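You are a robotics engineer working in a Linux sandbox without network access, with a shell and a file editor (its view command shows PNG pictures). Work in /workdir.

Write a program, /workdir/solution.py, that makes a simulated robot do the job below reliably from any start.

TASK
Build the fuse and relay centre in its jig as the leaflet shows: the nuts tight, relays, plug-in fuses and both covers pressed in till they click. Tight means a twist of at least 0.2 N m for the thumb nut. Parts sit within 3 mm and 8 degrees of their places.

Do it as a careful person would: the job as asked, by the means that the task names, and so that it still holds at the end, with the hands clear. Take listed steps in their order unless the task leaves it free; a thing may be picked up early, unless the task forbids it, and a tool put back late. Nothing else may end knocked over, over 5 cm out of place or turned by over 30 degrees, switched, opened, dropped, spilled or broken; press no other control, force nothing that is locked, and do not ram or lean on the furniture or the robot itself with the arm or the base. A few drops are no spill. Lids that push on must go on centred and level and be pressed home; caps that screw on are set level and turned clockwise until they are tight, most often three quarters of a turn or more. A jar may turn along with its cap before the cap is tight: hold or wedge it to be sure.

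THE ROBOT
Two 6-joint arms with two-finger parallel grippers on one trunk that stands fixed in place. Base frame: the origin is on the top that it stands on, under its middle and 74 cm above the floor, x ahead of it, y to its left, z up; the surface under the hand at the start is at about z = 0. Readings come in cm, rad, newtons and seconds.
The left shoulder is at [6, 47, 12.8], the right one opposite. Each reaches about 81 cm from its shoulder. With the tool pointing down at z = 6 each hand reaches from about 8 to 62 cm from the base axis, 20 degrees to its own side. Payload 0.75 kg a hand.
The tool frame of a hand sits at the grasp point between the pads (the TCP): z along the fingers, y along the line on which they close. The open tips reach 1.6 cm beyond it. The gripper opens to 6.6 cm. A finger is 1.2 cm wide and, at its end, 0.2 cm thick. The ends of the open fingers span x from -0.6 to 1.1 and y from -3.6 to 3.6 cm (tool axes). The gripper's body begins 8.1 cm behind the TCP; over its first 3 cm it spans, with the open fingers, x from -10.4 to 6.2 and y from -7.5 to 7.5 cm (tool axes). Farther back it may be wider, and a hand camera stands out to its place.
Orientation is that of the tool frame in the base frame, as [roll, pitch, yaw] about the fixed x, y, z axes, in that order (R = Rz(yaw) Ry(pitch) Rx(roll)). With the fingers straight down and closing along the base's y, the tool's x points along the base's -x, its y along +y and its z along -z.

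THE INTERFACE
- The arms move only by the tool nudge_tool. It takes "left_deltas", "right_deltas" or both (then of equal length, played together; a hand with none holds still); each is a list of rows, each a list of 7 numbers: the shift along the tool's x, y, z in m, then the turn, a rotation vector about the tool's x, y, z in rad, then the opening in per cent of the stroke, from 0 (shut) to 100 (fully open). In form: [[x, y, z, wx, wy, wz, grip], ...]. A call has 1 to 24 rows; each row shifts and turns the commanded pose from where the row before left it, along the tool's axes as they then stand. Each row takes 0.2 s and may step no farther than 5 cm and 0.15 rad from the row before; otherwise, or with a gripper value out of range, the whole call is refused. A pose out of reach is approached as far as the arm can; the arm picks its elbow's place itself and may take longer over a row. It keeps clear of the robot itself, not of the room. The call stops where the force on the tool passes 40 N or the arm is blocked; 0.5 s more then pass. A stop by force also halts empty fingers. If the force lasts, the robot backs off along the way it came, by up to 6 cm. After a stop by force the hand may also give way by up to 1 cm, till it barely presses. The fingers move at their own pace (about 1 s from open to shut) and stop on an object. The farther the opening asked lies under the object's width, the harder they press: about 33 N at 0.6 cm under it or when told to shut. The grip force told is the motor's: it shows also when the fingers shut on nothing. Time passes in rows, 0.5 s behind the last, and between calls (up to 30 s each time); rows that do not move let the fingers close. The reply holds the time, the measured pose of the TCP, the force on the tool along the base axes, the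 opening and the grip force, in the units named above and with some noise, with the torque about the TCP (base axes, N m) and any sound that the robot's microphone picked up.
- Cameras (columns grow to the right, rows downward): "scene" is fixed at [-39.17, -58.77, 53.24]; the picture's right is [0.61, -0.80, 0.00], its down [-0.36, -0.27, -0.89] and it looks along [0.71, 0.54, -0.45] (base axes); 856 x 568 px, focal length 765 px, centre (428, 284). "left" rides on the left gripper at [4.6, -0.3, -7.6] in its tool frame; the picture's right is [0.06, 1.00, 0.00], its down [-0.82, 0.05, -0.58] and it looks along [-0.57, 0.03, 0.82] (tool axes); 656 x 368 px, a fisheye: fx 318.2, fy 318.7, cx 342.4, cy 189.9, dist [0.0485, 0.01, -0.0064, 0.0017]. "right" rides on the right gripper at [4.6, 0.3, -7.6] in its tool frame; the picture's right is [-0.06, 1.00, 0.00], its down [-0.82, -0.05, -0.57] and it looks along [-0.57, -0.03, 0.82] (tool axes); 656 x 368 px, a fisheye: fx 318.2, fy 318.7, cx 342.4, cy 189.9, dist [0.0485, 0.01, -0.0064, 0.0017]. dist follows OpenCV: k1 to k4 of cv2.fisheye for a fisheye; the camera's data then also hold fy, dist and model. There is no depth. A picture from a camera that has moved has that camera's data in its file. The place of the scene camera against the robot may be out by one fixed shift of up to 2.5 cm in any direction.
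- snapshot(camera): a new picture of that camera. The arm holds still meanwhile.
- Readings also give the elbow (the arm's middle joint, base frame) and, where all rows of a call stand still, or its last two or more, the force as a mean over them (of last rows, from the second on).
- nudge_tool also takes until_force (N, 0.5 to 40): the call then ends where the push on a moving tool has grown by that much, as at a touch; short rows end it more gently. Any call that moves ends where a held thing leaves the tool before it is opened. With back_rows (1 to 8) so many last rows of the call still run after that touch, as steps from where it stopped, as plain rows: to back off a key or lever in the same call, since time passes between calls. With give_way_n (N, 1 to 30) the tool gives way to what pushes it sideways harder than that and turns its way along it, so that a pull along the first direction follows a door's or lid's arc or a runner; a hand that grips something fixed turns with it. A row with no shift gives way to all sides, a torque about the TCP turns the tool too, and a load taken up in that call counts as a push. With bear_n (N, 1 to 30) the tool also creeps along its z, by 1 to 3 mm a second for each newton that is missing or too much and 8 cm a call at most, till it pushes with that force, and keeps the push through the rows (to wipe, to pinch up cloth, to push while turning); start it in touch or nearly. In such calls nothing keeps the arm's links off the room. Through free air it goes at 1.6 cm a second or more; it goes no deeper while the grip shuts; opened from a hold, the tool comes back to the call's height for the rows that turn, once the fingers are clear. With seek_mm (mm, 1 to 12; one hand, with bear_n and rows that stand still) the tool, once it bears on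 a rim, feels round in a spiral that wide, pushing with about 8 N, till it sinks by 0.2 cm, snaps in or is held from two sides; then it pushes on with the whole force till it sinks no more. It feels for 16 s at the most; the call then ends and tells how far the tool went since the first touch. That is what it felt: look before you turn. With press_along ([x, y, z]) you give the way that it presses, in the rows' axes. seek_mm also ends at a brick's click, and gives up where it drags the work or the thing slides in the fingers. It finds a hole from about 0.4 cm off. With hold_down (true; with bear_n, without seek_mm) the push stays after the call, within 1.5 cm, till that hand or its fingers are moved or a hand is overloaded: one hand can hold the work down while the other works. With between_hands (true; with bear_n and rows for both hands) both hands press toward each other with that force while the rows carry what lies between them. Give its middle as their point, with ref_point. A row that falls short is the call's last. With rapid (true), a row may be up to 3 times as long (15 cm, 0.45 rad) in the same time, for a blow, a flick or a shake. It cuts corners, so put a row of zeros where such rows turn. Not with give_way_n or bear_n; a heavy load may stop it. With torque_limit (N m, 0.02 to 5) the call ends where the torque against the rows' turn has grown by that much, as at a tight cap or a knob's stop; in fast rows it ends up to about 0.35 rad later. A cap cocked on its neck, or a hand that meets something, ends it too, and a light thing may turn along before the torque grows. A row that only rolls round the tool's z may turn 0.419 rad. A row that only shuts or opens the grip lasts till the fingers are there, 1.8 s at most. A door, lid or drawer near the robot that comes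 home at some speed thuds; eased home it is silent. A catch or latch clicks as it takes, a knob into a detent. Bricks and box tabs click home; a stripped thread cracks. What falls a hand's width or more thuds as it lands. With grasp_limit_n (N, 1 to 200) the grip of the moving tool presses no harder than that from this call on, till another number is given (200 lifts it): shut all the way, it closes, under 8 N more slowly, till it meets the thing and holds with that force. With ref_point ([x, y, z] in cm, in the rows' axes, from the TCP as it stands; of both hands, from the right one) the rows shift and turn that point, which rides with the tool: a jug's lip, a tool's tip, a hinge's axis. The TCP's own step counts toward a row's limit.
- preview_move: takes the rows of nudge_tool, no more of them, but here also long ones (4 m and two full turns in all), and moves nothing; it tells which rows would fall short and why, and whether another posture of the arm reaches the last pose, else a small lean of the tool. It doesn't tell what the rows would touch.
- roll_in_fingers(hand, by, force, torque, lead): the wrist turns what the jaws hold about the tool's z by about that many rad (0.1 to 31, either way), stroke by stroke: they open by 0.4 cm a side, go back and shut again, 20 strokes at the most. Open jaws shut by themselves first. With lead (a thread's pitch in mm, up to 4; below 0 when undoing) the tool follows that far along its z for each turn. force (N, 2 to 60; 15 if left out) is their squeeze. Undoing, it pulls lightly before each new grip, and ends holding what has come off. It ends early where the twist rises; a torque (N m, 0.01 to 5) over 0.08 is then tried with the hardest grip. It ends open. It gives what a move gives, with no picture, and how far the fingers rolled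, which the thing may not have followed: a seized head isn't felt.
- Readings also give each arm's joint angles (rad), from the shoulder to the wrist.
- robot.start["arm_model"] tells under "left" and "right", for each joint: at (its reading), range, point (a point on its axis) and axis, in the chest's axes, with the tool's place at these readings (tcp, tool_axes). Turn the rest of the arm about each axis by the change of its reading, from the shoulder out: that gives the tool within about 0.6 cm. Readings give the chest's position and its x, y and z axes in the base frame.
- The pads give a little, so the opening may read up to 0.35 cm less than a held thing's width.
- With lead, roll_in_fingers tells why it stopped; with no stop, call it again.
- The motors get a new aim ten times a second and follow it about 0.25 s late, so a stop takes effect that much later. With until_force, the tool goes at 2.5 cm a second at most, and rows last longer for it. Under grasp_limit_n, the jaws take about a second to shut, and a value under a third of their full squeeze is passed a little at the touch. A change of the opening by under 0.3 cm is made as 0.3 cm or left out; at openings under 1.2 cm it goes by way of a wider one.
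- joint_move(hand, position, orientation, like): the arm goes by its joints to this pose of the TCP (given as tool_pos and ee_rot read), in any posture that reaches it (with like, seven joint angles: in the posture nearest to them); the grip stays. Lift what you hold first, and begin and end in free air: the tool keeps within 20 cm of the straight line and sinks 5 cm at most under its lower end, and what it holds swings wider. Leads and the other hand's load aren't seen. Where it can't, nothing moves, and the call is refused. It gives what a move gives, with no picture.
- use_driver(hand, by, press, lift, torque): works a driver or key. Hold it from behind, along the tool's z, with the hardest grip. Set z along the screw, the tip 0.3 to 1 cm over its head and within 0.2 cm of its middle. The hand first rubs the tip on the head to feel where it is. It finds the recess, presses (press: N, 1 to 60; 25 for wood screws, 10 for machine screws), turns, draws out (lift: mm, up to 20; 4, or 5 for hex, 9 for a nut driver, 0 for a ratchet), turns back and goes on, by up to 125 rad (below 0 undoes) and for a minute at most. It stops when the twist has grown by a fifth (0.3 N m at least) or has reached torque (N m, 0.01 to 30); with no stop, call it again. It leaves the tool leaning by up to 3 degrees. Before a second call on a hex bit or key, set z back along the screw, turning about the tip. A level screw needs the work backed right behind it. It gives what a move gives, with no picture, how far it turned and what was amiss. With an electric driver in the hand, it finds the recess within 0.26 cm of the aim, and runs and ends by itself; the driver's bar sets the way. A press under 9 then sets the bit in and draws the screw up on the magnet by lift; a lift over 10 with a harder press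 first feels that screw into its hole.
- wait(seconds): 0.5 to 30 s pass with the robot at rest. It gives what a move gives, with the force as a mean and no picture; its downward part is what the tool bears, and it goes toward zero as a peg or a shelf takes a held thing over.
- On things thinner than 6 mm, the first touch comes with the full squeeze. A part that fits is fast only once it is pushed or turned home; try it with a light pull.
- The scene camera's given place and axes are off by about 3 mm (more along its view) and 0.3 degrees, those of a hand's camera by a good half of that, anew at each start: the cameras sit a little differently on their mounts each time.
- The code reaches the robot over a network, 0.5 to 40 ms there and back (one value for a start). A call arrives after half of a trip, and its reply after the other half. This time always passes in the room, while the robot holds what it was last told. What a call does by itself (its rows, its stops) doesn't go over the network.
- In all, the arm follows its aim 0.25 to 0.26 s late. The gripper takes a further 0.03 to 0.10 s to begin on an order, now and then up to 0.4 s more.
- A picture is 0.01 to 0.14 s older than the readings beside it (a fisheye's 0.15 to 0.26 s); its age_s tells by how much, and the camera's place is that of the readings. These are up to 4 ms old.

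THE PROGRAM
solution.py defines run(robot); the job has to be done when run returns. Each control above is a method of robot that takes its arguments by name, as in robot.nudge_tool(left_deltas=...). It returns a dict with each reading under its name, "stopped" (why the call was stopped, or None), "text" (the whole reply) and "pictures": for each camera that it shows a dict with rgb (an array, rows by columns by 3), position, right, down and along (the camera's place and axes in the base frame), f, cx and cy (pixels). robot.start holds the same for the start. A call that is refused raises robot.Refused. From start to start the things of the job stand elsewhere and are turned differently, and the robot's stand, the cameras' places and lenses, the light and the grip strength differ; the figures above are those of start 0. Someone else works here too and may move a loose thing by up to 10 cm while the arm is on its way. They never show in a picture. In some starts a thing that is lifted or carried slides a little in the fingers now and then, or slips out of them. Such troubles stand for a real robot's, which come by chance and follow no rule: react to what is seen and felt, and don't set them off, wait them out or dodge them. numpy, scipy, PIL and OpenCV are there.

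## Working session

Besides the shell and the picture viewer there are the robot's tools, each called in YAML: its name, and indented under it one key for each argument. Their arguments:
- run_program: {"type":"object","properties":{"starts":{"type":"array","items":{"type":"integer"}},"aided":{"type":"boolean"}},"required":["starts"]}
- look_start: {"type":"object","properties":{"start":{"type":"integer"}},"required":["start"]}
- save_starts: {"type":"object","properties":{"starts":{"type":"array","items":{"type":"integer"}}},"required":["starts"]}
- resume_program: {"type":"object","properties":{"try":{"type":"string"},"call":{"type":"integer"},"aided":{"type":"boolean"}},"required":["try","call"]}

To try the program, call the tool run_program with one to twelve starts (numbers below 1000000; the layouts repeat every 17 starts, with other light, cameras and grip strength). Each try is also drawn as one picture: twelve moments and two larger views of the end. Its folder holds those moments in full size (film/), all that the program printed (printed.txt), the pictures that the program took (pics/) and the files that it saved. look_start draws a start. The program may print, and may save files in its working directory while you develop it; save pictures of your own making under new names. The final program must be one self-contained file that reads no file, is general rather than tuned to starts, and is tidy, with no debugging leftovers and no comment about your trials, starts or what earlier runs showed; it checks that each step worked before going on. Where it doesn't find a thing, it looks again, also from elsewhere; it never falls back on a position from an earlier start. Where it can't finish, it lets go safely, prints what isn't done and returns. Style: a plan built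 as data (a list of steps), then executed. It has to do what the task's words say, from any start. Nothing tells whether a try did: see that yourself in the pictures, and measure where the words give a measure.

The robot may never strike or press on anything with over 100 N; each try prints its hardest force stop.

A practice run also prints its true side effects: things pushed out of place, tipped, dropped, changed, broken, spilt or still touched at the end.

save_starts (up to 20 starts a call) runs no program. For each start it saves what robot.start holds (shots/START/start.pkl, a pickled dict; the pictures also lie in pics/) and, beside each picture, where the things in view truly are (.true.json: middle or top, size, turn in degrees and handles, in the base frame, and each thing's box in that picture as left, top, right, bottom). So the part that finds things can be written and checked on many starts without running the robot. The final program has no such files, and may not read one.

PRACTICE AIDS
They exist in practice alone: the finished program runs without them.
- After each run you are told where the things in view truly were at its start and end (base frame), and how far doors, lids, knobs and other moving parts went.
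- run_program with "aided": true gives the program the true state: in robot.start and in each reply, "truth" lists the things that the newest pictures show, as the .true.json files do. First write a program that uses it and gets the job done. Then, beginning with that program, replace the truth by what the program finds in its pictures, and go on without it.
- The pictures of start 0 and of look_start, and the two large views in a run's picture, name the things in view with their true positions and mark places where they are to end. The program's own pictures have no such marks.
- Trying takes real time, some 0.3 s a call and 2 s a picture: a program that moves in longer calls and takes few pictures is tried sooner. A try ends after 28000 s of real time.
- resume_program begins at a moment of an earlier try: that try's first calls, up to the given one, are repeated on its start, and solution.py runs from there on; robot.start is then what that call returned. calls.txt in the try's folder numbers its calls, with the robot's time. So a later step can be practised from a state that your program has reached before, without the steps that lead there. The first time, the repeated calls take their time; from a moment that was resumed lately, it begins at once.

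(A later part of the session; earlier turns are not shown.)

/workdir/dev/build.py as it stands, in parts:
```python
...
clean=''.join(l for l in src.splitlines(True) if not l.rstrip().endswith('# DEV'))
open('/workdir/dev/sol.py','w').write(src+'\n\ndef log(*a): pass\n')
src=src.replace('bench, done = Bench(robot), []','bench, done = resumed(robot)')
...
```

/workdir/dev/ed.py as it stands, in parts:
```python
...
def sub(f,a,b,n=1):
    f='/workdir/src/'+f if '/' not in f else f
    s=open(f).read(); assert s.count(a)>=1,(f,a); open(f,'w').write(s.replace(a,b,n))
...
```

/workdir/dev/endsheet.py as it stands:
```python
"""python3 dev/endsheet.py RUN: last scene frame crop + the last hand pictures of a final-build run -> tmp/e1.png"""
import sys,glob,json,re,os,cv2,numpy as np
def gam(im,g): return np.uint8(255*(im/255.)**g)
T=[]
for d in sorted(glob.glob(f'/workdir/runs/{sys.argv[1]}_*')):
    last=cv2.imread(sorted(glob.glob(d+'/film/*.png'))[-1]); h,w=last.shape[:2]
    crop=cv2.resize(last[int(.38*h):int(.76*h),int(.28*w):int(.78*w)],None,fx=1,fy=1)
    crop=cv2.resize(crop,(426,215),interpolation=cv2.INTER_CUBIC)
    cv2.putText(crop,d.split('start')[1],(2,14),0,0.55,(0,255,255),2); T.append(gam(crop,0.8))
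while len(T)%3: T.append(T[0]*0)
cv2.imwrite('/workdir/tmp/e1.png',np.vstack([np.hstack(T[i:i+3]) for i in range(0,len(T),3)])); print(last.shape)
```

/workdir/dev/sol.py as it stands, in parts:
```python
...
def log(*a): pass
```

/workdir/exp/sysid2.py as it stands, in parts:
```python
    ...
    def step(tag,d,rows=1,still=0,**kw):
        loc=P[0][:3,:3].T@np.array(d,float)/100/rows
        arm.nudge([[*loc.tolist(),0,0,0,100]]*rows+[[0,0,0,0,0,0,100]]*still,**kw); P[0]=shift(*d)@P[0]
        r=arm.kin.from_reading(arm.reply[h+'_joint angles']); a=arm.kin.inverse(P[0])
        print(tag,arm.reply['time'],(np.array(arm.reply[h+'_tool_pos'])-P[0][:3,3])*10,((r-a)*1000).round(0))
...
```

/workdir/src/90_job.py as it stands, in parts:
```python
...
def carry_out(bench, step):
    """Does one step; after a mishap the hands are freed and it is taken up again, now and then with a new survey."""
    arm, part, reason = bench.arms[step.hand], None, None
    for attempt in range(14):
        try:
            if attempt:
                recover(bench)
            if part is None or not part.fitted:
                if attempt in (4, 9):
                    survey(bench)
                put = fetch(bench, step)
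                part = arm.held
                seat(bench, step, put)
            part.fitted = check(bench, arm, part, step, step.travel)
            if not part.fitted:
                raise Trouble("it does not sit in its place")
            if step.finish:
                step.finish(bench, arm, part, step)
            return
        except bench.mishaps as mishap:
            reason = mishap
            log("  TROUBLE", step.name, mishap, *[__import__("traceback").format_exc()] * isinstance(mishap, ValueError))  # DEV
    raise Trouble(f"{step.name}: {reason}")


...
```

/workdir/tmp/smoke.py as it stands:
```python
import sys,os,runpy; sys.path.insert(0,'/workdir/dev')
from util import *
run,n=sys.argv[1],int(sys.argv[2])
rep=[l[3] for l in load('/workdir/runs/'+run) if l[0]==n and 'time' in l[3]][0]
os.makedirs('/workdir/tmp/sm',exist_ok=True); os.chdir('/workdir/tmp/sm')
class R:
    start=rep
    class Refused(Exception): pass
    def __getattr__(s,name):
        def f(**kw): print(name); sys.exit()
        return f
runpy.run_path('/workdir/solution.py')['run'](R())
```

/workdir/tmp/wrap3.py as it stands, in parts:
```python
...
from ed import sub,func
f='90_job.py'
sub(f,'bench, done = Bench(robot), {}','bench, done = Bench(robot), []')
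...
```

View /workdir/tmp/e2.png

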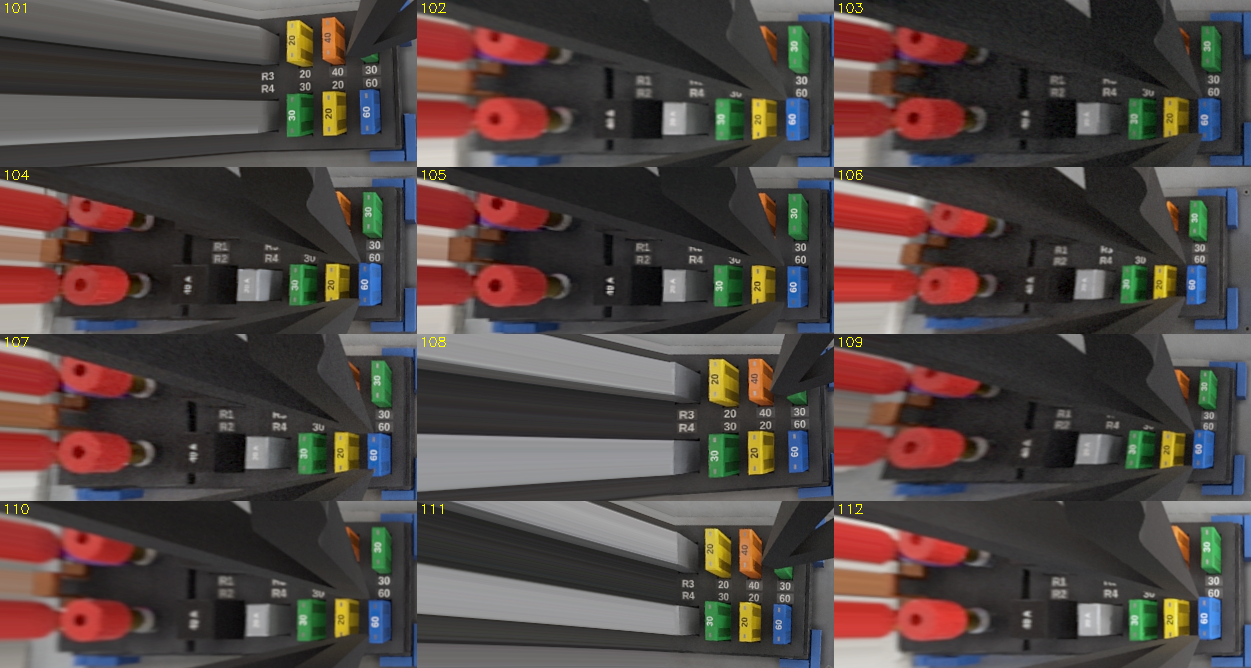

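View /workdir/tmp/e3.png

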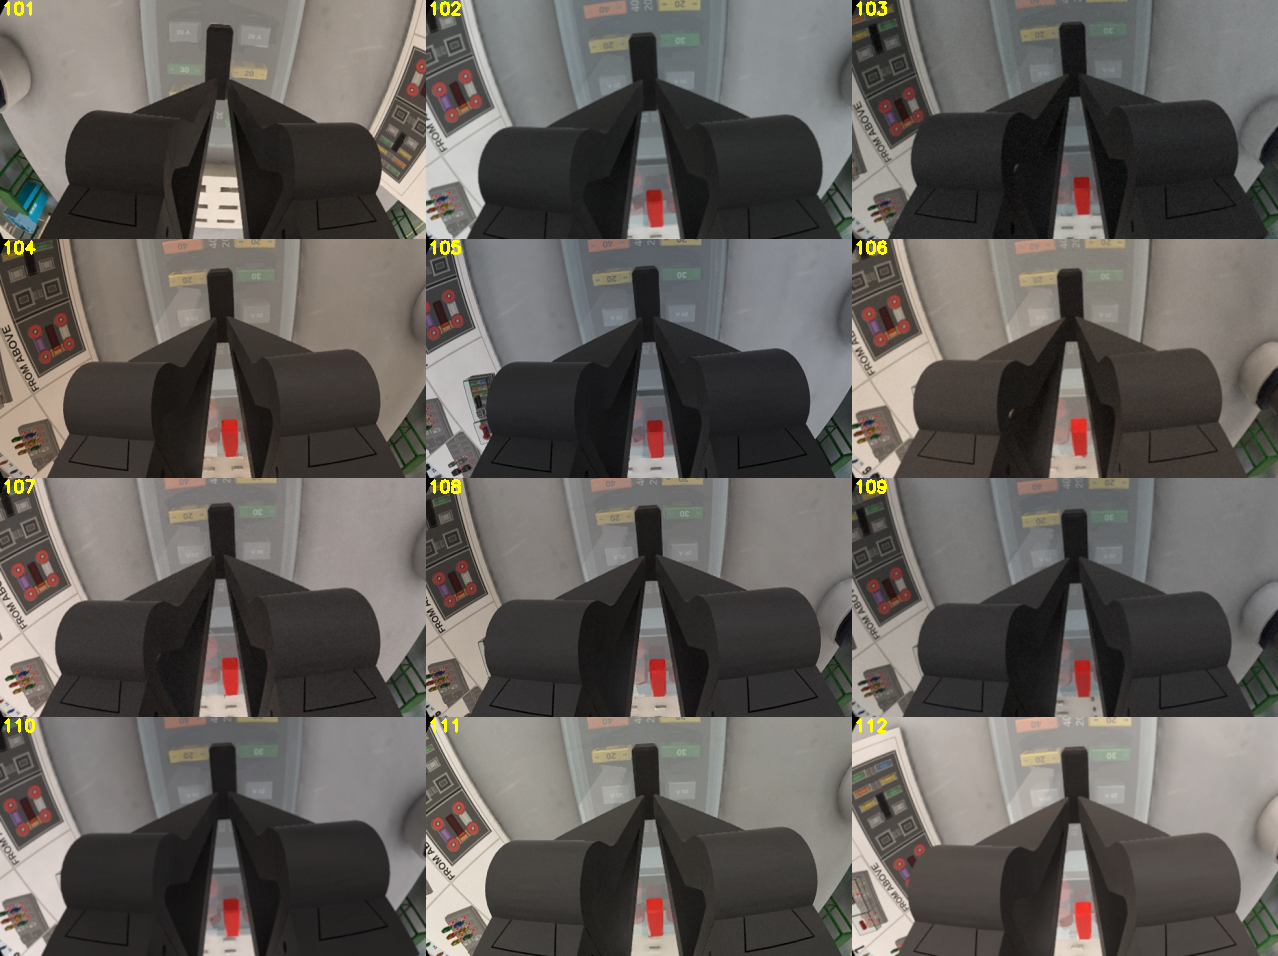

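```bash
cd /workdir; export OMP_NUM_THREADS=1 OPENBLAS_NUM_THREADS=1
python3 - <<'E'
import glob,re,numpy as np
rows=[]
for d in sorted(glob.glob('/workdir/runs/047_*')):
    free=[]
    for l in open(d+'/log.txt'):
        if ' stroke ' in l:
            free.append(float(l.split(']')[-1].split()[0]))
        if 'twists' in l:
            t=np.array(l.split('[')[1].split(']')[0].split(),float)
            held=max(map(min,zip(t,t[1:])))
            rows.append((d[-4:],len(free),np.median(free) if free else np.nan,max(free) if free else np.nan,held,t.max())); free=[]
for r in rows: print('%s strokes %d free med %.2f max %.2f | held %.2f peak %.2f'%r)
E
```

```text
1028 strokes 8 free med 0.04 max 0.05 | held 0.37 peak 0.37
1028 strokes 8 free med 0.01 max 0.07 | held 0.34 peak 0.46
1028 strokes 8 free med 0.02 max 0.06 | held 0.40 peak 0.46
1028 strokes 8 free med 0.04 max 0.06 | held 0.41 peak 0.42
1032 strokes 8 free med 0.04 max 0.07 | held 0.39 peak 0.42
1032 strokes 8 free med 0.03 max 0.07 | held 0.33 peak 0.38
1032 strokes 8 free med 0.03 max 0.07 | held 0.43 peak 0.44
1032 strokes 8 free med 0.04 max 0.07 | held 0.35 peak 0.35
1033 strokes 8 free med 0.04 max 0.08 | held 0.36 peak 0.38
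1033 strokes 8 free med 0.06 max 0.10 | held 0.38 peak 0.41
1033 strokes 8 free med 0.03 max 0.07 | held 0.39 peak 0.44
1033 strokes 8 free med 0.03 max 0.04 | held 0.38 peak 0.43
1034 strokes 8 free med 0.04 max 0.06 | held 0.34 peak 0.41
1034 strokes 8 free med 0.05 max 0.10 | held 0.40 peak 0.41
1034 strokes 8 free med 0.05 max 0.08 | held 0.36 peak 0.36
1034 strokes 8 free med 0.04 max 0.07 | held 0.37 peak 0.38
1035 strokes 8 free med 0.02 max 0.06 | held 0.41 peak 0.42
1035 strokes 8 free med 0.04 max 0.08 | held 0.36 peak 0.45
1035 strokes 8 free med 0.02 max 0.07 | held 0.38 peak 0.43
1035 strokes 8 free med 0.04 max 0.06 | held 0.34 peak 0.34
1036 strokes 8 free med 0.01 max 0.07 | held 0.39 peak 0.39
1036 strokes 8 free med 0.04 max 0.07 | held 0.38 peak 0.41
1036 strokes 8 free med 0.04 max 0.07 | held 0.35 peak 0.36
1036 strokes 8 free med 0.06 max 0.10 | held 0.41 peak 0.48
1038 strokes 8 free med 0.04 max 0.05 | held 0.36 peak 0.36
1038 strokes 8 free med 0.03 max 0.07 | held 0.36 peak 0.43
1038 strokes 8 free med 0.01 max 0.04 | held 0.42 peak 0.47
1038 strokes 9 free med 0.03 max 0.06 | held 0.41 peak 0.42
1039 strokes 8 free med 0.06 max 0.07 | held 0.34 peak 0.34
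1039 strokes 8 free med 0.06 max 0.08 | held 0.37 peak 0.38
1039 strokes 8 free med 0.04 max 0.07 | held 0.34 peak 0.37
1039 strokes 8 free med 0.02 max 0.04 | held 0.32 peak 0.42
1039 strokes 0 free med nan max nan | held 0.40 peak 0.49
```

```bash
cd /workdir; export OMP_NUM_THREADS=1 OPENBLAS_NUM_THREADS=1; cat exp/fix.py; python3 - <<'E'
import sys; sys.path.insert(0,'/workdir/dev')
from ed import sub
sub('90_job.py','''            reason = mishap
            log("  TROUBLE", step.name''','''            reason = mishap
            print(f"Setback at {step.name}: {mishap}")
            log("  TROUBLE", step.name''')
E
python3 dev/build.py exp/rec.py exp/dev.py exp/fix.py; python3 tmp/smoke.py 034_start1 949 | head -3
```

```text
LIMIT=3200
2595 lines
wait
END troubles 0 t=1317 calls=949 cpu=0 real=0
```

run_program:
  starts: [113,114,115,116,117,130,131,132,133,134,135,136]
  aided: false

```text
start 113: the program ran to its end; ended at 2012 s after 1532 calls; force stops 0; side effects: none; picture: runs/049_start113/film.png
truly, at the start (base frame, cm): copper busbar middle [16.7, 23.5, 0.7], turned -154.0 degrees; strip fuse middle [15.8, 0.7, 0.7], turned 149.0 degrees; strip fuse middle [43.8, 21.8, 0.8], turned 140.0 degrees; power relay middle [21.0, -17.4, 1.5], turned 179.0 degrees; power relay middle [33.3, -25.8, 1.3], turned -113.0 degrees; micro relay middle [37.0, -56.7, 0.8], turned -70.0 degrees; micro relay middle [14.3, -5.8, 0.8], turned -141.0 degrees; plug-in fuse middle [20.3, -7.6, 0.5], turned -23.0 degrees; plug-in fuse middle [43.1, -21.5, 0.5], turned -153.0 degrees; plug-in fuse middle [59.8, -34.4, 0.5], turned 70.0 degrees; plug-in fuse middle [43.5, -28.2, 0.5], turned 62.0 degrees; plug-in fuse middle [22.6, -54.3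, 0.5], turned -75.0 degrees; plug-in fuse middle [21.7, -23.4, 0.7], turned -174.0 degrees; thumb nut middle [34.6, 31.6, 1.9], turned -69.0 degrees; thumb nut middle [27.4, 42.2, 1.1], turned 50.0 degrees; thumb nut middle [11.9, 13.7, 1.1], turned 171.0 degrees
truly, at the end (base frame, cm): copper busbar middle [30.5, 4.2, 4.7], turned 90.0 degrees; strip fuse middle [33.0, 1.7, 4.6], turned 90.0 degrees; strip fuse middle [27.9, 1.7, 4.6], turned -91.0 degrees; power relay middle [33.1, -6.8, 3.7], turned -90.0 degrees; power relay middle [27.9, -6.8, 3.7], turned -90.0 degrees; micro relay middle [33.1, -11.0, 3.7], turned -90.0 degrees; micro relay middle [27.9, -11.0, 3.7], turned -90.0 degrees; plug-in fuse middle [33.1, -14.1, 3.4], turned -90.0 degrees; plug-in fuse middle [27.8, -16.7, 3.4], turned -90.0 degrees; plug-in fuse middle [33.0, -19.3, 3.4], turned -90.0 degrees; plug-in fuse middle [27.9, -14.1, 3.4], turned -90.0 degrees; plug-in fuse middle [33.0, -16.7, 3.4], turned -90.0 degrees; plug-in fuse middle [27.8, -19.3, 3.4], turned -90.0 degrees; thumb nut middle [27.9, 4.2, 5.5], turned 39.0 degrees; thumb nut middle [33.1, 4.2, 5.5], turned -42.0 degrees; thumb nut middle [33.1, -0.9, 5.5], turned 98.0 degrees
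END troubles 0 t=2012 calls=1532 cpu=85 real=3062

start 114: the program ran to its end; ended at 2190 s after 1726 calls; force stops 5, the hardest at 40 N; side effects: none; picture: runs/049_start114/film.png
truly, at the start (base frame, cm): copper busbar middle [18.4, 10.9, 0.7], turned 23.0 degrees; strip fuse middle [19.6, 48.3, 0.7], turned 118.0 degrees; strip fuse middle [30.7, 21.5, 1.1], turned 34.0 degrees; power relay middle [15.9, -4.7, 1.3], turned 18.0 degrees; power relay middle [34.5, -40.2, 1.3], turned -32.0 degrees; micro relay middle [19.3, -13.7, 0.8], turned 168.0 degrees; micro relay middle [44.5, 3.8, 0.8], turned 47.0 degrees; plug-in fuse middle [38.9, -15.7, 0.5], turned 71.0 degrees; plug-in fuse middle [12.6, -19.0, 0.5], turned 67.0 degrees; plug-in fuse middle [32.3, -46.7, 0.5], turned -158.0 degrees; plug-in fuse middle [9.8, 0.1, 0.5], turned 55.0 degrees; plug-in fuse middle [43.6, -3.2, 0.5], turned -7.0 degrees; plug-in fuse middle [29.2, -17.7, 0.5], turned -10.0 degrees; thumb nut middle [24.6, 21.8, 1.3], turned 177.0 degrees; thumb nut middle [12.8, 10.0, 1.1], turned 21.0 degrees; thumb nut middle [42.4, 9.2, 1.1], turned -112.0 degrees
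truly, at the end (base frame, cm): copper busbar middle [30.5, 14.1, 4.7], turned -90.0 degrees; strip fuse middle [33.0, 11.6, 4.6], turned 90.0 degrees; strip fuse middle [27.9, 11.5, 4.6], turned -90.0 degrees; power relay middle [27.9, 3.2, 3.7], turned -90.0 degrees; power relay middle [33.0, 3.2, 3.7], turned -90.0 degrees; micro relay middle [33.1, -1.0, 3.7], turned -90.0 degrees; micro relay middle [27.9, -1.0, 3.7], turned -90.0 degrees; plug-in fuse middle [27.8, -6.7, 3.4], turned -90.0 degrees; plug-in fuse middle [33.1, -4.1, 3.4], turned -90.0 degrees; plug-in fuse middle [27.9, -4.1, 3.4], turned -90.0 degrees; plug-in fuse middle [33.1, -9.3, 3.4], turned -90.0 degrees; plug-in fuse middle [33.1, -6.7, 3.5], turned -90.0 degrees; plug-in fuse middle [27.9, -9.3, 3.4], turned -90.0 degrees; thumb nut middle [27.9, 14.1, 5.5], turned 128.0 degrees; thumb nut middle [33.1, 9.0, 5.5], turned -67.0 degrees; thumb nut middle [27.9, 9.0, 5.5], turned 54.0 degrees
Setback at power relay, near row: it did not click
END troubles 1 t=2190 calls=1726 cpu=96 real=3275

start 115: the program ran to its end; ended at 1989 s after 1597 calls; force stops 2, the hardest at 44 N; side effects: none; picture: runs/049_start115/film.png
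truly, at the start (base frame, cm): copper busbar middle [19.1, 6.0, 0.7], turned 76.0 degrees; strip fuse middle [13.2, 13.4, 0.9], turned 172.0 degrees; strip fuse middle [60.1, 22.6, 0.7], turned 81.0 degrees; power relay middle [23.3, -38.0, 2.7], turned 0.0 degrees; power relay middle [26.8, -50.2, 1.3], turned 26.0 degrees; micro relay middle [14.6, -14.6, 0.8], turned -91.0 degrees; micro relay middle [8.2, -22.4, 0.8], turned 179.0 degrees; plug-in fuse middle [29.1, -56.1, 0.5], turned 77.0 degrees; plug-in fuse middle [13.3, -35.8, 0.5], turned -163.0 degrees; plug-in fuse middle [39.7, -7.3, 0.7], turned -12.0 degrees; plug-in fuse middle [41.6, -20.0, 0.5], turned 76.0 degrees; plug-in fuse middle [38.0, -26.3, 0.5], turned -119.0 degrees; plug-in fuse middle [30.6, -27.8, 0.5], turned 114.0 degrees; thumb nut middle [37.5, 16.0, 1.1], turned -9.0 degrees; thumb nut middle [42.6, 5.3, 1.1], turned -179.0 degrees; thumb nut middle [11.8, -7.3, 1.1], turned -119.0 degrees
truly, at the end (base frame, cm): copper busbar middle [30.5, 4.2, 4.7], turned 90.0 degrees; strip fuse middle [33.1, 1.7, 4.6], turned -90.0 degrees; strip fuse middle [28.0, 1.6, 4.6], turned -90.0 degrees; power relay middle [33.1, -6.7, 3.7], turned 90.0 degrees; power relay middle [27.9, -6.7, 3.8], turned -90.0 degrees; micro relay middle [27.9, -10.9, 3.6], turned -90.0 degrees; micro relay middle [33.1, -10.9, 3.7], turned -90.0 degrees; plug-in fuse middle [27.9, -16.6, 3.5], turned -90.0 degrees; plug-in fuse middle [33.1, -14.0, 3.4], turned -90.0 degrees; plug-in fuse middle [33.1, -19.2, 3.4], turned -90.0 degrees; plug-in fuse middle [27.9, -14.0, 3.4], turned -90.0 degrees; plug-in fuse middle [33.1, -16.6, 3.4], turned -90.0 degrees; plug-in fuse middle [27.9, -19.2, 3.5],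 turned -90.0 degrees; thumb nut middle [33.2, 4.2, 5.5], turned -69.0 degrees; thumb nut middle [27.9, -0.9, 5.5], turned 123.0 degrees; thumb nut middle [33.1, -0.9, 5.5], turned -94.0 degrees
END troubles 0 t=1988 calls=1597 cpu=76 real=2917

start 116: the program ran to its end; ended at 1985 s after 1519 calls; force stops 1, the hardest at 46 N; side effects: none; picture: runs/049_start116/film.png
truly, at the start (base frame, cm): copper busbar middle [23.0, 23.6, 0.7], turned 92.0 degrees; strip fuse middle [45.0, 44.6, 0.7], turned 10.0 degrees; strip fuse middle [13.9, 31.7, 0.7], turned 38.0 degrees; power relay middle [31.6, -16.3, 1.3], turned 83.0 degrees; power relay middle [6.2, -15.2, 1.3], turned -37.0 degrees; micro relay middle [16.3, -9.4, 0.8], turned 8.0 degrees; micro relay middle [5.2, -8.7, 0.8], turned 136.0 degrees; plug-in fuse middle [13.2, 12.0, 0.5], turned 124.0 degrees; plug-in fuse middle [43.3, -14.5, 0.5], turned 91.0 degrees; plug-in fuse middle [44.0, -7.0, 0.5], turned -13.0 degrees; plug-in fuse middle [25.5, -45.9, 0.5], turned -9.0 degrees; plug-in fuse middle [7.4, -25.5, 0.5], turned 59.0 degrees; plug-in fuse middle [15.8, -1.3, 0.5], turned 60.0 degrees; thumb nut middle [37.7, 21.4, 1.1], turned -124.0 degrees; thumb nut middle [30.2, 47.9, 1.1], turned 85.0 degrees; thumb nut middle [43.6, 23.4, 1.1], turned 54.0 degrees
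truly, at the end (base frame, cm): copper busbar middle [30.5, 14.2, 4.7], turned 90.0 degrees; strip fuse middle [33.1, 11.6, 4.6], turned -90.0 degrees; strip fuse middle [27.9, 11.6, 4.6], turned 90.0 degrees; power relay middle [27.9, 3.2, 3.7], turned -90.0 degrees; power relay middle [33.1, 3.2, 3.7], turned -90.0 degrees; micro relay middle [27.9, -1.0, 3.7], turned -90.0 degrees; micro relay middle [33.1, -1.0, 3.7], turned -90.0 degrees; plug-in fuse middle [27.9, -6.7, 3.4], turned -90.0 degrees; plug-in fuse middle [33.1, -4.1, 3.4], turned -90.0 degrees; plug-in fuse middle [33.1, -9.3, 3.4], turned -90.0 degrees; plug-in fuse middle [27.9, -4.1, 3.4], turned -90.0 degrees; plug-in fuse middle [33.1, -6.7, 3.4], turned -90.0 degrees; plug-in fuse middle [27.9, -9.3, 3.4], turned -90.0 degrees; thumb nut middle [27.9, 14.2, 5.5], turned 156.0 degrees; thumb nut middle [33.1, 14.2, 5.5], turned -132.0 degrees; thumb nut middle [27.9, 9.1, 5.5], turned 68.0 degrees
END troubles 0 t=1985 calls=1519 cpu=82 real=3059

start 117: the program ran to its end; ended at 2152 s after 1632 calls; force stops 3, the hardest at 48 N; side effects: none; picture: runs/049_start117/film.png
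truly, at the start (base frame, cm): copper busbar middle [44.1, 15.8, 0.7], turned -175.0 degrees; strip fuse middle [18.7, 39.9, 0.7], turned -82.0 degrees; strip fuse middle [43.1, 38.2, 1.5], turned 103.0 degrees; power relay middle [16.3, -14.8, 1.3], turned 60.0 degrees; power relay middle [10.7, -15.9, 1.3], turned -74.0 degrees; micro relay middle [14.1, -35.2, 0.8], turned 129.0 degrees; micro relay middle [33.0, -44.2, 0.8], turned 43.0 degrees; plug-in fuse middle [27.4, -51.0, 0.5], turned -31.0 degrees; plug-in fuse middle [42.1, -15.9, 0.5], turned 160.0 degrees; plug-in fuse middle [21.5, -0.6, 0.9], turned -180.0 degrees; plug-in fuse middle [41.7, -48.2, 0.5], turned 6.0 degrees; plug-in fuse middle [15.0, -22.3, 0.5], turned -2.0 degrees; plug-in fuse middle [40.0, -3.2, 0.5], turned -169.0 degrees; thumb nut middle [13.4, 3.1, 1.1], turned -53.0 degrees; thumb nut middle [44.3, 26.3, 1.3], turned -95.0 degrees; thumb nut middle [13.7, 15.1, 1.1], turned 72.0 degrees
truly, at the end (base frame, cm): copper busbar middle [30.4, 9.1, 4.7], turned -90.0 degrees; strip fuse middle [33.0, 6.6, 4.6], turned 89.0 degrees; strip fuse middle [27.9, 6.5, 4.6], turned -90.0 degrees; power relay middle [27.9, -1.8, 3.7], turned -90.0 degrees; power relay middle [33.0, -1.8, 3.7], turned -90.0 degrees; micro relay middle [33.1, -6.0, 3.7], turned -90.0 degrees; micro relay middle [27.8, -6.0, 3.7], turned -90.0 degrees; plug-in fuse middle [33.0, -9.1, 3.4], turned -90.0 degrees; plug-in fuse middle [27.8, -11.7, 3.4], turned -90.0 degrees; plug-in fuse middle [33.0, -14.3, 3.4], turned -90.0 degrees; plug-in fuse middle [27.8, -9.1, 3.4], turned -90.0 degrees; plug-in fuse middle [33.1, -11.7, 3.4], turned -90.0 degrees; plug-in fuse middle [27.8, -14.3, 3.4],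 turned -90.0 degrees; thumb nut middle [27.9, 4.0, 5.5], turned -158.0 degrees; thumb nut middle [33.1, 4.0, 5.5], turned -107.0 degrees; thumb nut middle [27.8, 9.1, 5.5], turned -121.0 degrees
Setback at micro relay, near row: stopped in row 1 (right hand): the force on the tool passed its limit at 48 N (the readings are from after the stop); the commanded pose is now the measured one
END troubles 1 t=2152 calls=1632 cpu=85 real=3214

start 130: the program ran to its end; ended at 1935 s after 1551 calls; force stops 2, the hardest at 40 N; side effects: none; picture: runs/049_start130/film.png
truly, at the start (base frame, cm): copper busbar middle [16.7, 23.5, 0.7], turned -154.0 degrees; strip fuse middle [15.8, 0.7, 0.7], turned 149.0 degrees; strip fuse middle [43.8, 21.8, 0.8], turned 140.0 degrees; power relay middle [21.0, -17.4, 1.5], turned 179.0 degrees; power relay middle [33.3, -25.8, 1.3], turned -113.0 degrees; micro relay middle [37.0, -56.7, 0.8], turned -70.0 degrees; micro relay middle [14.3, -5.8, 0.8], turned -141.0 degrees; plug-in fuse middle [20.3, -7.6, 0.5], turned -23.0 degrees; plug-in fuse middle [43.1, -21.5, 0.5], turned -153.0 degrees; plug-in fuse middle [59.8, -34.4, 0.5], turned 70.0 degrees; plug-in fuse middle [43.5, -28.2, 0.5], turned 62.0 degrees; plug-in fuse middle [22.6, -54.3, 0.5], turned -75.0 degrees; plug-in fuse middle [21.7, -23.4, 0.7], turned -174.0 degrees; thumb nut middle [34.6, 31.6, 1.9], turned -69.0 degrees; thumb nut middle [27.4, 42.2, 1.1], turned 50.0 degrees; thumb nut middle [11.9, 13.7, 1.1], turned 171.0 degrees
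truly, at the end (base frame, cm): copper busbar middle [30.6, 4.2, 4.7], turned 90.0 degrees; strip fuse middle [33.2, 1.7, 4.6], turned 89.0 degrees; strip fuse middle [27.9, 1.6, 4.6], turned 90.0 degrees; power relay middle [33.1, -6.8, 3.7], turned -90.0 degrees; power relay middle [27.9, -6.8, 3.7], turned -90.0 degrees; micro relay middle [33.1, -11.0, 3.7], turned -90.0 degrees; micro relay middle [27.9, -11.0, 3.7], turned -90.0 degrees; plug-in fuse middle [33.1, -14.1, 3.5], turned -90.0 degrees; plug-in fuse middle [27.9, -16.7, 3.4], turned -90.0 degrees; plug-in fuse middle [33.1, -19.3, 3.5], turned -90.0 degrees; plug-in fuse middle [27.9, -14.1, 3.4], turned -90.0 degrees; plug-in fuse middle [33.1, -16.7, 3.4], turned -90.0 degrees; plug-in fuse middle [28.0, -19.3, 3.5], turned -90.0 degrees; thumb nut middle [28.0, 4.2, 5.5], turned 67.0 degrees; thumb nut middle [33.2, 4.2, 5.5], turned -120.0 degrees; thumb nut middle [33.2, -0.9, 5.5], turned 99.0 degrees
Setback at 30 A fuse, far row: no free way
END troubles 1 t=1935 calls=1551 cpu=81 real=2919

start 131: the program ran to its end; ended at 2176 s after 1676 calls; force stops 2, the hardest at 44 N; side effects: none; picture: runs/049_start131/film.png
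truly, at the start (base frame, cm): copper busbar middle [18.4, 10.9, 0.7], turned 23.0 degrees; strip fuse middle [19.6, 48.3, 0.7], turned 118.0 degrees; strip fuse middle [30.7, 21.5, 1.1], turned 34.0 degrees; power relay middle [15.9, -4.7, 1.3], turned 18.0 degrees; power relay middle [34.5, -40.2, 1.3], turned -32.0 degrees; micro relay middle [19.3, -13.7, 0.8], turned 168.0 degrees; micro relay middle [44.5, 3.8, 0.8], turned 47.0 degrees; plug-in fuse middle [38.9, -15.7, 0.5], turned 71.0 degrees; plug-in fuse middle [12.6, -19.0, 0.5], turned 67.0 degrees; plug-in fuse middle [32.3, -46.7, 0.5], turned -158.0 degrees; plug-in fuse middle [9.8, 0.1, 0.5], turned 55.0 degrees; plug-in fuse middle [43.6, -3.2, 0.5], turned -7.0 degrees; plug-in fuse middle [29.2, -17.7, 0.5], turned -10.0 degrees; thumb nut middle [24.6, 21.8, 1.3], turned 177.0 degrees; thumb nut middle [12.8, 10.0, 1.1], turned 21.0 degrees; thumb nut middle [42.4, 9.2, 1.1], turned -112.0 degrees
truly, at the end (base frame, cm): copper busbar middle [30.5, 14.2, 4.7], turned -90.0 degrees; strip fuse middle [33.1, 11.6, 4.6], turned 90.0 degrees; strip fuse middle [28.0, 11.7, 4.6], turned -90.0 degrees; power relay middle [27.9, 3.2, 3.7], turned -90.0 degrees; power relay middle [33.1, 3.3, 3.7], turned -90.0 degrees; micro relay middle [33.1, -0.9, 3.7], turned -90.0 degrees; micro relay middle [27.9, -1.0, 3.7], turned -90.0 degrees; plug-in fuse middle [27.9, -6.7, 3.5], turned -90.0 degrees; plug-in fuse middle [33.1, -4.0, 3.4], turned -90.0 degrees; plug-in fuse middle [27.9, -4.1, 3.5], turned -90.0 degrees; plug-in fuse middle [33.1, -9.2, 3.4], turned -90.0 degrees; plug-in fuse middle [33.1, -6.6, 3.4], turned -90.0 degrees; plug-in fuse middle [27.9, -9.3, 3.4], turned -90.0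 degrees; thumb nut middle [27.9, 14.2, 5.5], turned 159.0 degrees; thumb nut middle [33.1, 9.1, 5.5], turned -170.0 degrees; thumb nut middle [27.9, 9.1, 5.5], turned 96.0 degrees
END troubles 0 t=2176 calls=1676 cpu=84 real=3259

start 132: the program ran to its end; ended at 1970 s after 1578 calls; force stops 3, the hardest at 41 N; side effects: none; picture: runs/049_start132/film.png
truly, at the start (base frame, cm): copper busbar middle [19.1, 6.0, 0.7], turned 76.0 degrees; strip fuse middle [13.2, 13.4, 0.9], turned 172.0 degrees; strip fuse middle [60.1, 22.6, 0.7], turned 81.0 degrees; power relay middle [23.3, -38.0, 2.7], turned 0.0 degrees; power relay middle [26.8, -50.2, 1.3], turned 26.0 degrees; micro relay middle [14.6, -14.6, 0.8], turned -91.0 degrees; micro relay middle [8.2, -22.4, 0.8], turned 179.0 degrees; plug-in fuse middle [29.1, -56.1, 0.5], turned 77.0 degrees; plug-in fuse middle [13.3, -35.8, 0.5], turned -163.0 degrees; plug-in fuse middle [39.7, -7.3, 0.7], turned -12.0 degrees; plug-in fuse middle [41.6, -20.0, 0.5], turned 76.0 degrees; plug-in fuse middle [38.0, -26.3, 0.5], turned -119.0 degrees; plug-in fuse middle [30.6, -27.8, 0.5], turned 114.0 degrees; thumb nut middle [37.5, 16.0, 1.1], turned -9.0 degrees; thumb nut middle [42.6, 5.3, 1.1], turned -179.0 degrees; thumb nut middle [11.8, -7.3, 1.1], turned -119.0 degrees
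truly, at the end (base frame, cm): copper busbar middle [30.5, 4.3, 4.7], turned 90.0 degrees; strip fuse middle [33.1, 1.6, 4.6], turned -90.0 degrees; strip fuse middle [27.9, 1.6, 4.6], turned 90.0 degrees; power relay middle [33.1, -6.7, 3.7], turned 90.0 degrees; power relay middle [27.9, -6.7, 3.7], turned -90.0 degrees; micro relay middle [27.9, -10.9, 3.6], turned -90.0 degrees; micro relay middle [33.1, -10.9, 3.7], turned -90.0 degrees; plug-in fuse middle [27.9, -16.6, 3.4], turned -90.0 degrees; plug-in fuse middle [33.1, -14.0, 3.4], turned -90.0 degrees; plug-in fuse middle [33.1, -19.2, 3.4], turned -90.0 degrees; plug-in fuse middle [27.9, -14.0, 3.4], turned -90.0 degrees; plug-in fuse middle [33.1, -16.6, 3.4], turned -90.0 degrees; plug-in fuse middle [27.9, -19.2, 3.5], turned -90.0 degrees; thumb nut middle [33.1, 4.2, 5.5], turned 171.0 degrees; thumb nut middle [27.9, -0.9, 5.5], turned 131.0 degrees; thumb nut middle [33.1, -0.9, 5.5], turned -91.0 degrees
Setback at socket cover: it is no longer where it was
END troubles 1 t=1970 calls=1578 cpu=81 real=2990

start 133: the program ran to its end; ended at 1959 s after 1517 calls; force stops 2, the hardest at 42 N; side effects: none; picture: runs/049_start133/film.png
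truly, at the start (base frame, cm): copper busbar middle [23.0, 23.6, 0.7], turned 92.0 degrees; strip fuse middle [45.0, 44.6, 0.7], turned 10.0 degrees; strip fuse middle [13.9, 31.7, 0.7], turned 38.0 degrees; power relay middle [31.6, -16.3, 1.3], turned 83.0 degrees; power relay middle [6.2, -15.2, 1.3], turned -37.0 degrees; micro relay middle [16.3, -9.4, 0.8], turned 8.0 degrees; micro relay middle [5.2, -8.7, 0.8], turned 136.0 degrees; plug-in fuse middle [13.2, 12.0, 0.5], turned 124.0 degrees; plug-in fuse middle [43.3, -14.5, 0.5], turned 91.0 degrees; plug-in fuse middle [44.0, -7.0, 0.5], turned -13.0 degrees; plug-in fuse middle [25.5, -45.9, 0.5], turned -9.0 degrees; plug-in fuse middle [7.4, -25.5, 0.5], turned 59.0 degrees; plug-in fuse middle [15.8, -1.3, 0.5], turned 60.0 degrees; thumb nut middle [37.7, 21.4, 1.1], turned -124.0 degrees; thumb nut middle [30.2, 47.9, 1.1], turned 85.0 degrees; thumb nut middle [43.6, 23.4, 1.1], turned 54.0 degrees
truly, at the end (base frame, cm): copper busbar middle [30.5, 14.1, 4.7], turned 90.0 degrees; strip fuse middle [33.1, 11.6, 4.6], turned -90.0 degrees; strip fuse middle [28.0, 11.5, 4.6], turned 90.0 degrees; power relay middle [27.9, 3.2, 3.7], turned -90.0 degrees; power relay middle [33.2, 3.2, 3.7], turned -90.0 degrees; micro relay middle [27.9, -1.0, 3.7], turned -90.0 degrees; micro relay middle [33.2, -1.0, 3.7], turned -90.0 degrees; plug-in fuse middle [27.9, -6.7, 3.4], turned -90.0 degrees; plug-in fuse middle [33.2, -4.1, 3.4], turned -90.0 degrees; plug-in fuse middle [33.2, -9.3, 3.4], turned -90.0 degrees; plug-in fuse middle [27.9, -4.1, 3.4], turned -90.0 degrees; plug-in fuse middle [33.2, -6.7, 3.4], turned -90.0 degrees; plug-in fuse middle [28.0, -9.3, 3.4], turned -90.0 degrees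; thumb nut middle [28.0, 14.1, 5.5], turned 142.0 degrees; thumb nut middle [33.2, 14.1, 5.5], turned -86.0 degrees; thumb nut middle [28.0, 9.0, 5.5], turned -36.0 degrees
END troubles 0 t=1959 calls=1517 cpu=85 real=3030

start 134: the program ran to its end; ended at 2094 s after 1580 calls; force stops 1, the hardest at 40 N; side effects: none; picture: runs/049_start134/film.png
truly, at the start (base frame, cm): copper busbar middle [44.1, 15.8, 0.7], turned -175.0 degrees; strip fuse middle [18.7, 39.9, 0.7], turned -82.0 degrees; strip fuse middle [43.1, 38.2, 1.5], turned 103.0 degrees; power relay middle [16.3, -14.8, 1.3], turned 60.0 degrees; power relay middle [10.7, -15.9, 1.3], turned -74.0 degrees; micro relay middle [14.1, -35.2, 0.8], turned 129.0 degrees; micro relay middle [33.0, -44.2, 0.8], turned 43.0 degrees; plug-in fuse middle [27.4, -51.0, 0.5], turned -31.0 degrees; plug-in fuse middle [42.1, -15.9, 0.5], turned 160.0 degrees; plug-in fuse middle [21.5, -0.6, 0.9], turned -180.0 degrees; plug-in fuse middle [41.7, -48.2, 0.5], turned 6.0 degrees; plug-in fuse middle [15.0, -22.3, 0.5], turned -2.0 degrees; plug-in fuse middle [40.0, -3.2, 0.5], turned -169.0 degrees; thumb nut middle [13.4, 3.1, 1.1], turned -53.0 degrees; thumb nut middle [44.3, 26.3, 1.3], turned -95.0 degrees; thumb nut middle [13.7, 15.1, 1.1], turned 72.0 degrees
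truly, at the end (base frame, cm): copper busbar middle [30.5, 9.2, 4.7], turned -90.0 degrees; strip fuse middle [33.0, 6.6, 4.6], turned 90.0 degrees; strip fuse middle [28.0, 6.6, 4.6], turned -90.0 degrees; power relay middle [27.9, -1.8, 3.7], turned -90.0 degrees; power relay middle [33.1, -1.8, 3.7], turned -90.0 degrees; micro relay middle [33.1, -6.0, 3.7], turned -90.0 degrees; micro relay middle [27.9, -6.0, 3.7], turned -90.0 degrees; plug-in fuse middle [33.1, -9.1, 3.4], turned -90.0 degrees; plug-in fuse middle [27.9, -11.7, 3.5], turned -90.0 degrees; plug-in fuse middle [33.1, -14.3, 3.4], turned -90.0 degrees; plug-in fuse middle [27.9, -9.1, 3.4], turned -90.0 degrees; plug-in fuse middle [33.1, -11.7, 3.4], turned -90.0 degrees; plug-in fuse middle [27.9, -14.3, 3.4], turned -90.0 degrees; thumb nut middle [27.9, 4.1, 5.5], turned 160.0 degrees; thumb nut middle [33.1, 4.1, 5.5], turned -90.0 degrees; thumb nut middle [27.9, 9.2, 5.5], turned -143.0 degrees
END troubles 0 t=2094 calls=1580 cpu=85 real=3173

start 135: the program ran to its end; ended at 2441 s after 1786 calls; force stops 2, the hardest at 40 N; side effects: none; picture: runs/049_start135/film.png
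truly, at the start (base frame, cm): copper busbar middle [17.6, 33.6, 0.7], turned -18.0 degrees; strip fuse middle [40.3, 22.1, 0.7], turned 97.0 degrees; strip fuse middle [39.8, 33.9, 1.5], turned -37.0 degrees; power relay middle [42.5, 0.1, 1.3], turned 178.0 degrees; power relay middle [30.4, -35.0, 1.3], turned -163.0 degrees; micro relay middle [16.7, 16.6, 0.8], turned -141.0 degrees; micro relay middle [14.6, 6.8, 0.8], turned -134.0 degrees; plug-in fuse middle [19.6, -11.3, 0.5], turned 143.0 degrees; plug-in fuse middle [11.9, -21.1, 0.5], turned 122.0 degrees; plug-in fuse middle [27.6, -10.7, 0.5], turned 163.0 degrees; plug-in fuse middle [20.5, 4.9, 0.5], turned 52.0 degrees; plug-in fuse middle [13.5, -29.3, 0.5], turned -165.0 degrees; plug-in fuse middle [17.2, -5.3, 0.5], turned 14.0 degrees; thumb nut middle [21.2, 54.3, 1.1], turned -118.0 degrees; thumb nut middle [45.1, 22.5, 1.1], turned 21.0 degrees; thumb nut middle [44.0, 5.6, 1.1], turned 5.0 degrees
truly, at the end (base frame, cm): copper busbar middle [30.4, 19.1, 4.7], turned -90.0 degrees; strip fuse middle [33.0, 16.6, 4.6], turned 90.0 degrees; strip fuse middle [27.8, 16.5, 4.6], turned 90.0 degrees; power relay middle [27.9, 8.1, 3.7], turned -90.0 degrees; power relay middle [33.0, 8.1, 3.7], turned -90.0 degrees; micro relay middle [27.8, 3.9, 3.7], turned 90.0 degrees; micro relay middle [33.1, 3.9, 3.7], turned -90.0 degrees; plug-in fuse middle [27.9, -1.8, 3.4], turned -90.0 degrees; plug-in fuse middle [33.0, 0.8, 3.4], turned -90.0 degrees; plug-in fuse middle [27.9, 0.8, 3.4], turned -90.0 degrees; plug-in fuse middle [33.0, -4.4, 3.4], turned -90.0 degrees; plug-in fuse middle [33.0, -1.8, 3.4], turned -90.0 degrees; plug-in fuse middle [27.8, -4.4, 3.4], turned -90.0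 degrees; thumb nut middle [33.0, 19.1, 5.5], turned 79.0 degrees; thumb nut middle [33.0, 14.0, 5.5], turned 152.0 degrees; thumb nut middle [27.8, 14.0, 5.5], turned -120.0 degrees
Setback at 100 A strip fuse: the fingers did not get down to it
Setback at micro relay, near row: it does not go in
END troubles 2 t=2441 calls=1786 cpu=88 real=3916

start 136: the program ran to its end; ended at 2040 s after 1566 calls; force stops 2, the hardest at 41 N; side effects: none; picture: runs/049_start136/film.png
truly, at the start (base frame, cm): copper busbar middle [37.4, 42.6, 2.0], turned -53.0 degrees; strip fuse middle [18.1, 18.9, 0.7], turned -57.0 degrees; strip fuse middle [43.0, 19.3, 0.7], turned 100.0 degrees; power relay middle [40.2, -13.2, 1.5], turned 21.0 degrees; power relay middle [17.6, -14.7, 1.3], turned -61.0 degrees; micro relay middle [20.9, -5.7, 0.8], turned -111.0 degrees; micro relay middle [9.3, -3.5, 0.8], turned 91.0 degrees; plug-in fuse middle [44.0, -12.0, 0.5], turned 33.0 degrees; plug-in fuse middle [42.6, 6.3, 0.5], turned 58.0 degrees; plug-in fuse middle [40.8, 0.0, 0.5], turned -20.0 degrees; plug-in fuse middle [15.9, -5.3, 0.5], turned -105.0 degrees; plug-in fuse middle [4.8, -21.7, 0.5], turned -119.0 degrees; plug-in fuse middle [35.1, -18.1, 0.5], turned -27.0 degrees; thumb nut middle [41.4, 31.9, 1.9], turned 162.0 degrees; thumb nut middle [33.9, 48.7, 1.1], turned -123.0 degrees; thumb nut middle [9.7, 25.7, 1.1], turned -129.0 degrees
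truly, at the end (base frame, cm): copper busbar middle [30.5, 14.2, 4.7], turned -90.0 degrees; strip fuse middle [33.0, 11.7, 4.6], turned -90.0 degrees; strip fuse middle [27.9, 11.6, 4.6], turned 90.0 degrees; power relay middle [27.9, 3.3, 3.7], turned -90.0 degrees; power relay middle [33.1, 3.3, 3.7], turned -90.0 degrees; micro relay middle [27.9, -0.9, 3.7], turned -90.0 degrees; micro relay middle [33.1, -0.9, 3.7], turned -90.0 degrees; plug-in fuse middle [33.1, -4.0, 3.4], turned -90.0 degrees; plug-in fuse middle [27.9, -6.6, 3.4], turned -90.0 degrees; plug-in fuse middle [33.1, -9.2, 3.4], turned -90.0 degrees; plug-in fuse middle [27.9, -4.0, 3.5], turned -90.0 degrees; plug-in fuse middle [33.1, -6.6, 3.4], turned -90.0 degrees; plug-in fuse middle [27.9, -9.2, 3.4], turned -90.0 degrees; thumb nut middle [33.1, 9.1, 5.5], turned 4.0 degrees; thumb nut middle [27.9, 14.2, 5.5], turned 66.0 degrees; thumb nut middle [33.1, 14.2, 5.5], turned 52.0 degrees
END troubles 0 t=2040 calls=1566 cpu=82 real=3033
```

```bash
cd /workdir; grep -c "def log" solution.py
echo ---115; awk '/CKPT power relay, near/,/CKPT micro relay, far/' runs/049_start115/log.txt | cut -c1-220 | head -40
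echo ---117; grep -B14 -A6 "TROUBLE" runs/049_start117/log.txt | cut -c1-220 | head -40
```

```text
1
---115
 780 CKPT power relay, near row t=970 cpu=45 real=1285
 786   examine power relay 2 [ 26.17 -50.31   1.35] up [-1.    0.01 -0.01] score 0.74 doubt 0.62 odd 0.00
 786   move False right cost 1.70 tilts 1 0 width 2.78 [14.2  5.7  2.2]
 789    last look 0.79 (was 0.74) seen 85 [-0.1  -0.01  0.06]
 795    at grip [0.05 0.07 0.05] [-0.1 -0.2  3.5]
 796    shut 2.69 2.78
 799    in hand 0.69 seen 65 [ 0.046 -0.015 -0.009 -0.001 -0.03  -0.003]
 803    in hand 0.76 seen 65 [ 0.045 -0.014 -0.004 -0.001 -0.029 -0.004]
 807    put down [ 0.14  0.06 -0.07] [-1.2  4.9 11.8]
 812    lies 0.81
 812   move True right cost 1.67 tilts 45 45 width 2.78 [28.1 -7.7  5.3]
 815    last look 0.76 (was 0.81) seen 80 [ 0.05 -0.01 -0.1 ]
 821    at grip [-0.    0.06  0.01] [1.  1.4 1.7]
 822    shut 2.69 2.78
 825    in hand 0.68 seen 54 [ 0.009 -0.004 -0.038 -0.001 -0.009  0.001]
 829    in hand 0.55 seen 54 [ 0.01  -0.033 -0.013 -0.002 -0.039 -0.003]
 829    box 0.65 seen 220 [-0.043 -0.215 -0.06  -0.002  0.001 -0.002]
 836    in hand 0.68 seen 54 [ 0.013 -0.038 -0.009 -0.003 -0.035  0.001]
 836    box 0.51 seen 166 [-0.046 -0.179 -0.059 -0.008  0.005 -0.002]
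 836    over its place [ 0.01  0.1  -0.37] [-0.5  0.1  0.1]
 840    entered [ 0.11 -0.09 -0.21] [0.1 1.9 5. ]
 842    felt [ 0.03 -0.2   0.14] [-1.   0.1  0.8] None []
 842    seated [ 0.03 -0.2   0.14] [-1.   0.1  0.8]
 847    box 0.62 seen 330 [-0.042 -0.071 -0.06  -0.013  0.001 -0.001]
 847    measure power relay, near row [-0.08  0.1   0.12] angle 1.4 score 0.37 seen 61
 851    box 0.58 seen 166 [-0.073  0.056 -0.037 -0.003 -0.003  0.   ]
 857    touch [-0.01  0.01 -0.01] [-0.7 -0.1 13.2]
 858    press 7 [-0.03  0.01 -0.02] [-0.6 -1.4 17.3] []
 859    press 14 [-0.03  0.02  0.  ] [-1.4  0.5 21.1] []
 860    press 21 [-0.03  0.05  0.13] [ 0.2  0.  20.4] []
 861    press 28 [-0.    0.08  0.34] [ 0.5  1.1 22. ] ['heard: snap']
 862    pressed [-0.    0.05  0.35] [-1.6 -3.6  4.8] ['heard: snap'] None
 864 CKPT micro relay, far row t=1078 cpu=48 real=1472
---117
 915    measure micro relay, far row [-0.05 -0.08  0.41] angle 1.1 score 0.84 seen 39
 919    box 0.71 seen 222 [-0.117 -0.013  0.049  0.     0.002  0.001]
 925    touch [ 0.03 -0.2   0.17] [ 1.3  4.7 12.5]
 926    press 7 [ 0.04 -0.2   0.17] [ 0.4  3.9 14.1] []
 927    press 14 [ 0.03 -0.21  0.18] [ 0.2  3.1 20.5] []
 928    press 21 [ 0.03 -0.21  0.18] [-1.5  0.7 21.4] []
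 929    press 28 [ 0.06 -0.17  0.28] [ 0.5  3.5 23.8] []
 930    press 35 [ 0.06 -0.17  0.52] [-2.   0.  24.3] ['heard: snap']
 931    pressed [ 0.04 -0.18  0.52] [-1.9  2.5  6.3] ['heard: snap'] None
 933 CKPT micro relay, near row t=1260 cpu=60 real=1819
 939   examine micro relay 2 [ 32.89 -44.8    0.58] up [-1.    0.03 -0.02] score 0.49 doubt 0.42 odd 0.06
 939   move True right cost 1.87 tilts 46 45 width 2.2 [28.3 -7.2  5.4]
 942    last look 0.47 (was 0.49) seen 69 [-0.06  0.07 -0.02]
 948    at grip [ 0.02  0.05 -0.03] [-6.2 -4.1 13.3]
 949   TROUBLE micro relay, near row stopped in row 1 (right hand): the force on the tool passed its limit at 48 N (the readings are from after the stop); the commanded pose is now the measured one
 959   examine micro relay 2 [ 32.23 -44.3    0.6 ] up [-1.   -0.01 -0.02] score 0.64 doubt 0.42 odd 0.03
 959   move True right cost 2.84 tilts 46 45 width 2.2 [28.3 -7.2  5.4]
 963    last look 0.45 (was 0.64) seen 69 [ 0.07  0.08 -0.03]
 969    at grip [-0.14  0.11 -0.02] [ 0.6 -0.3  1.7]
 970    shut 2.1 2.2
 973    in hand 0.59 seen 42 [-0.063 -0.054  0.001 -0.002  0.003 -0.004]
```

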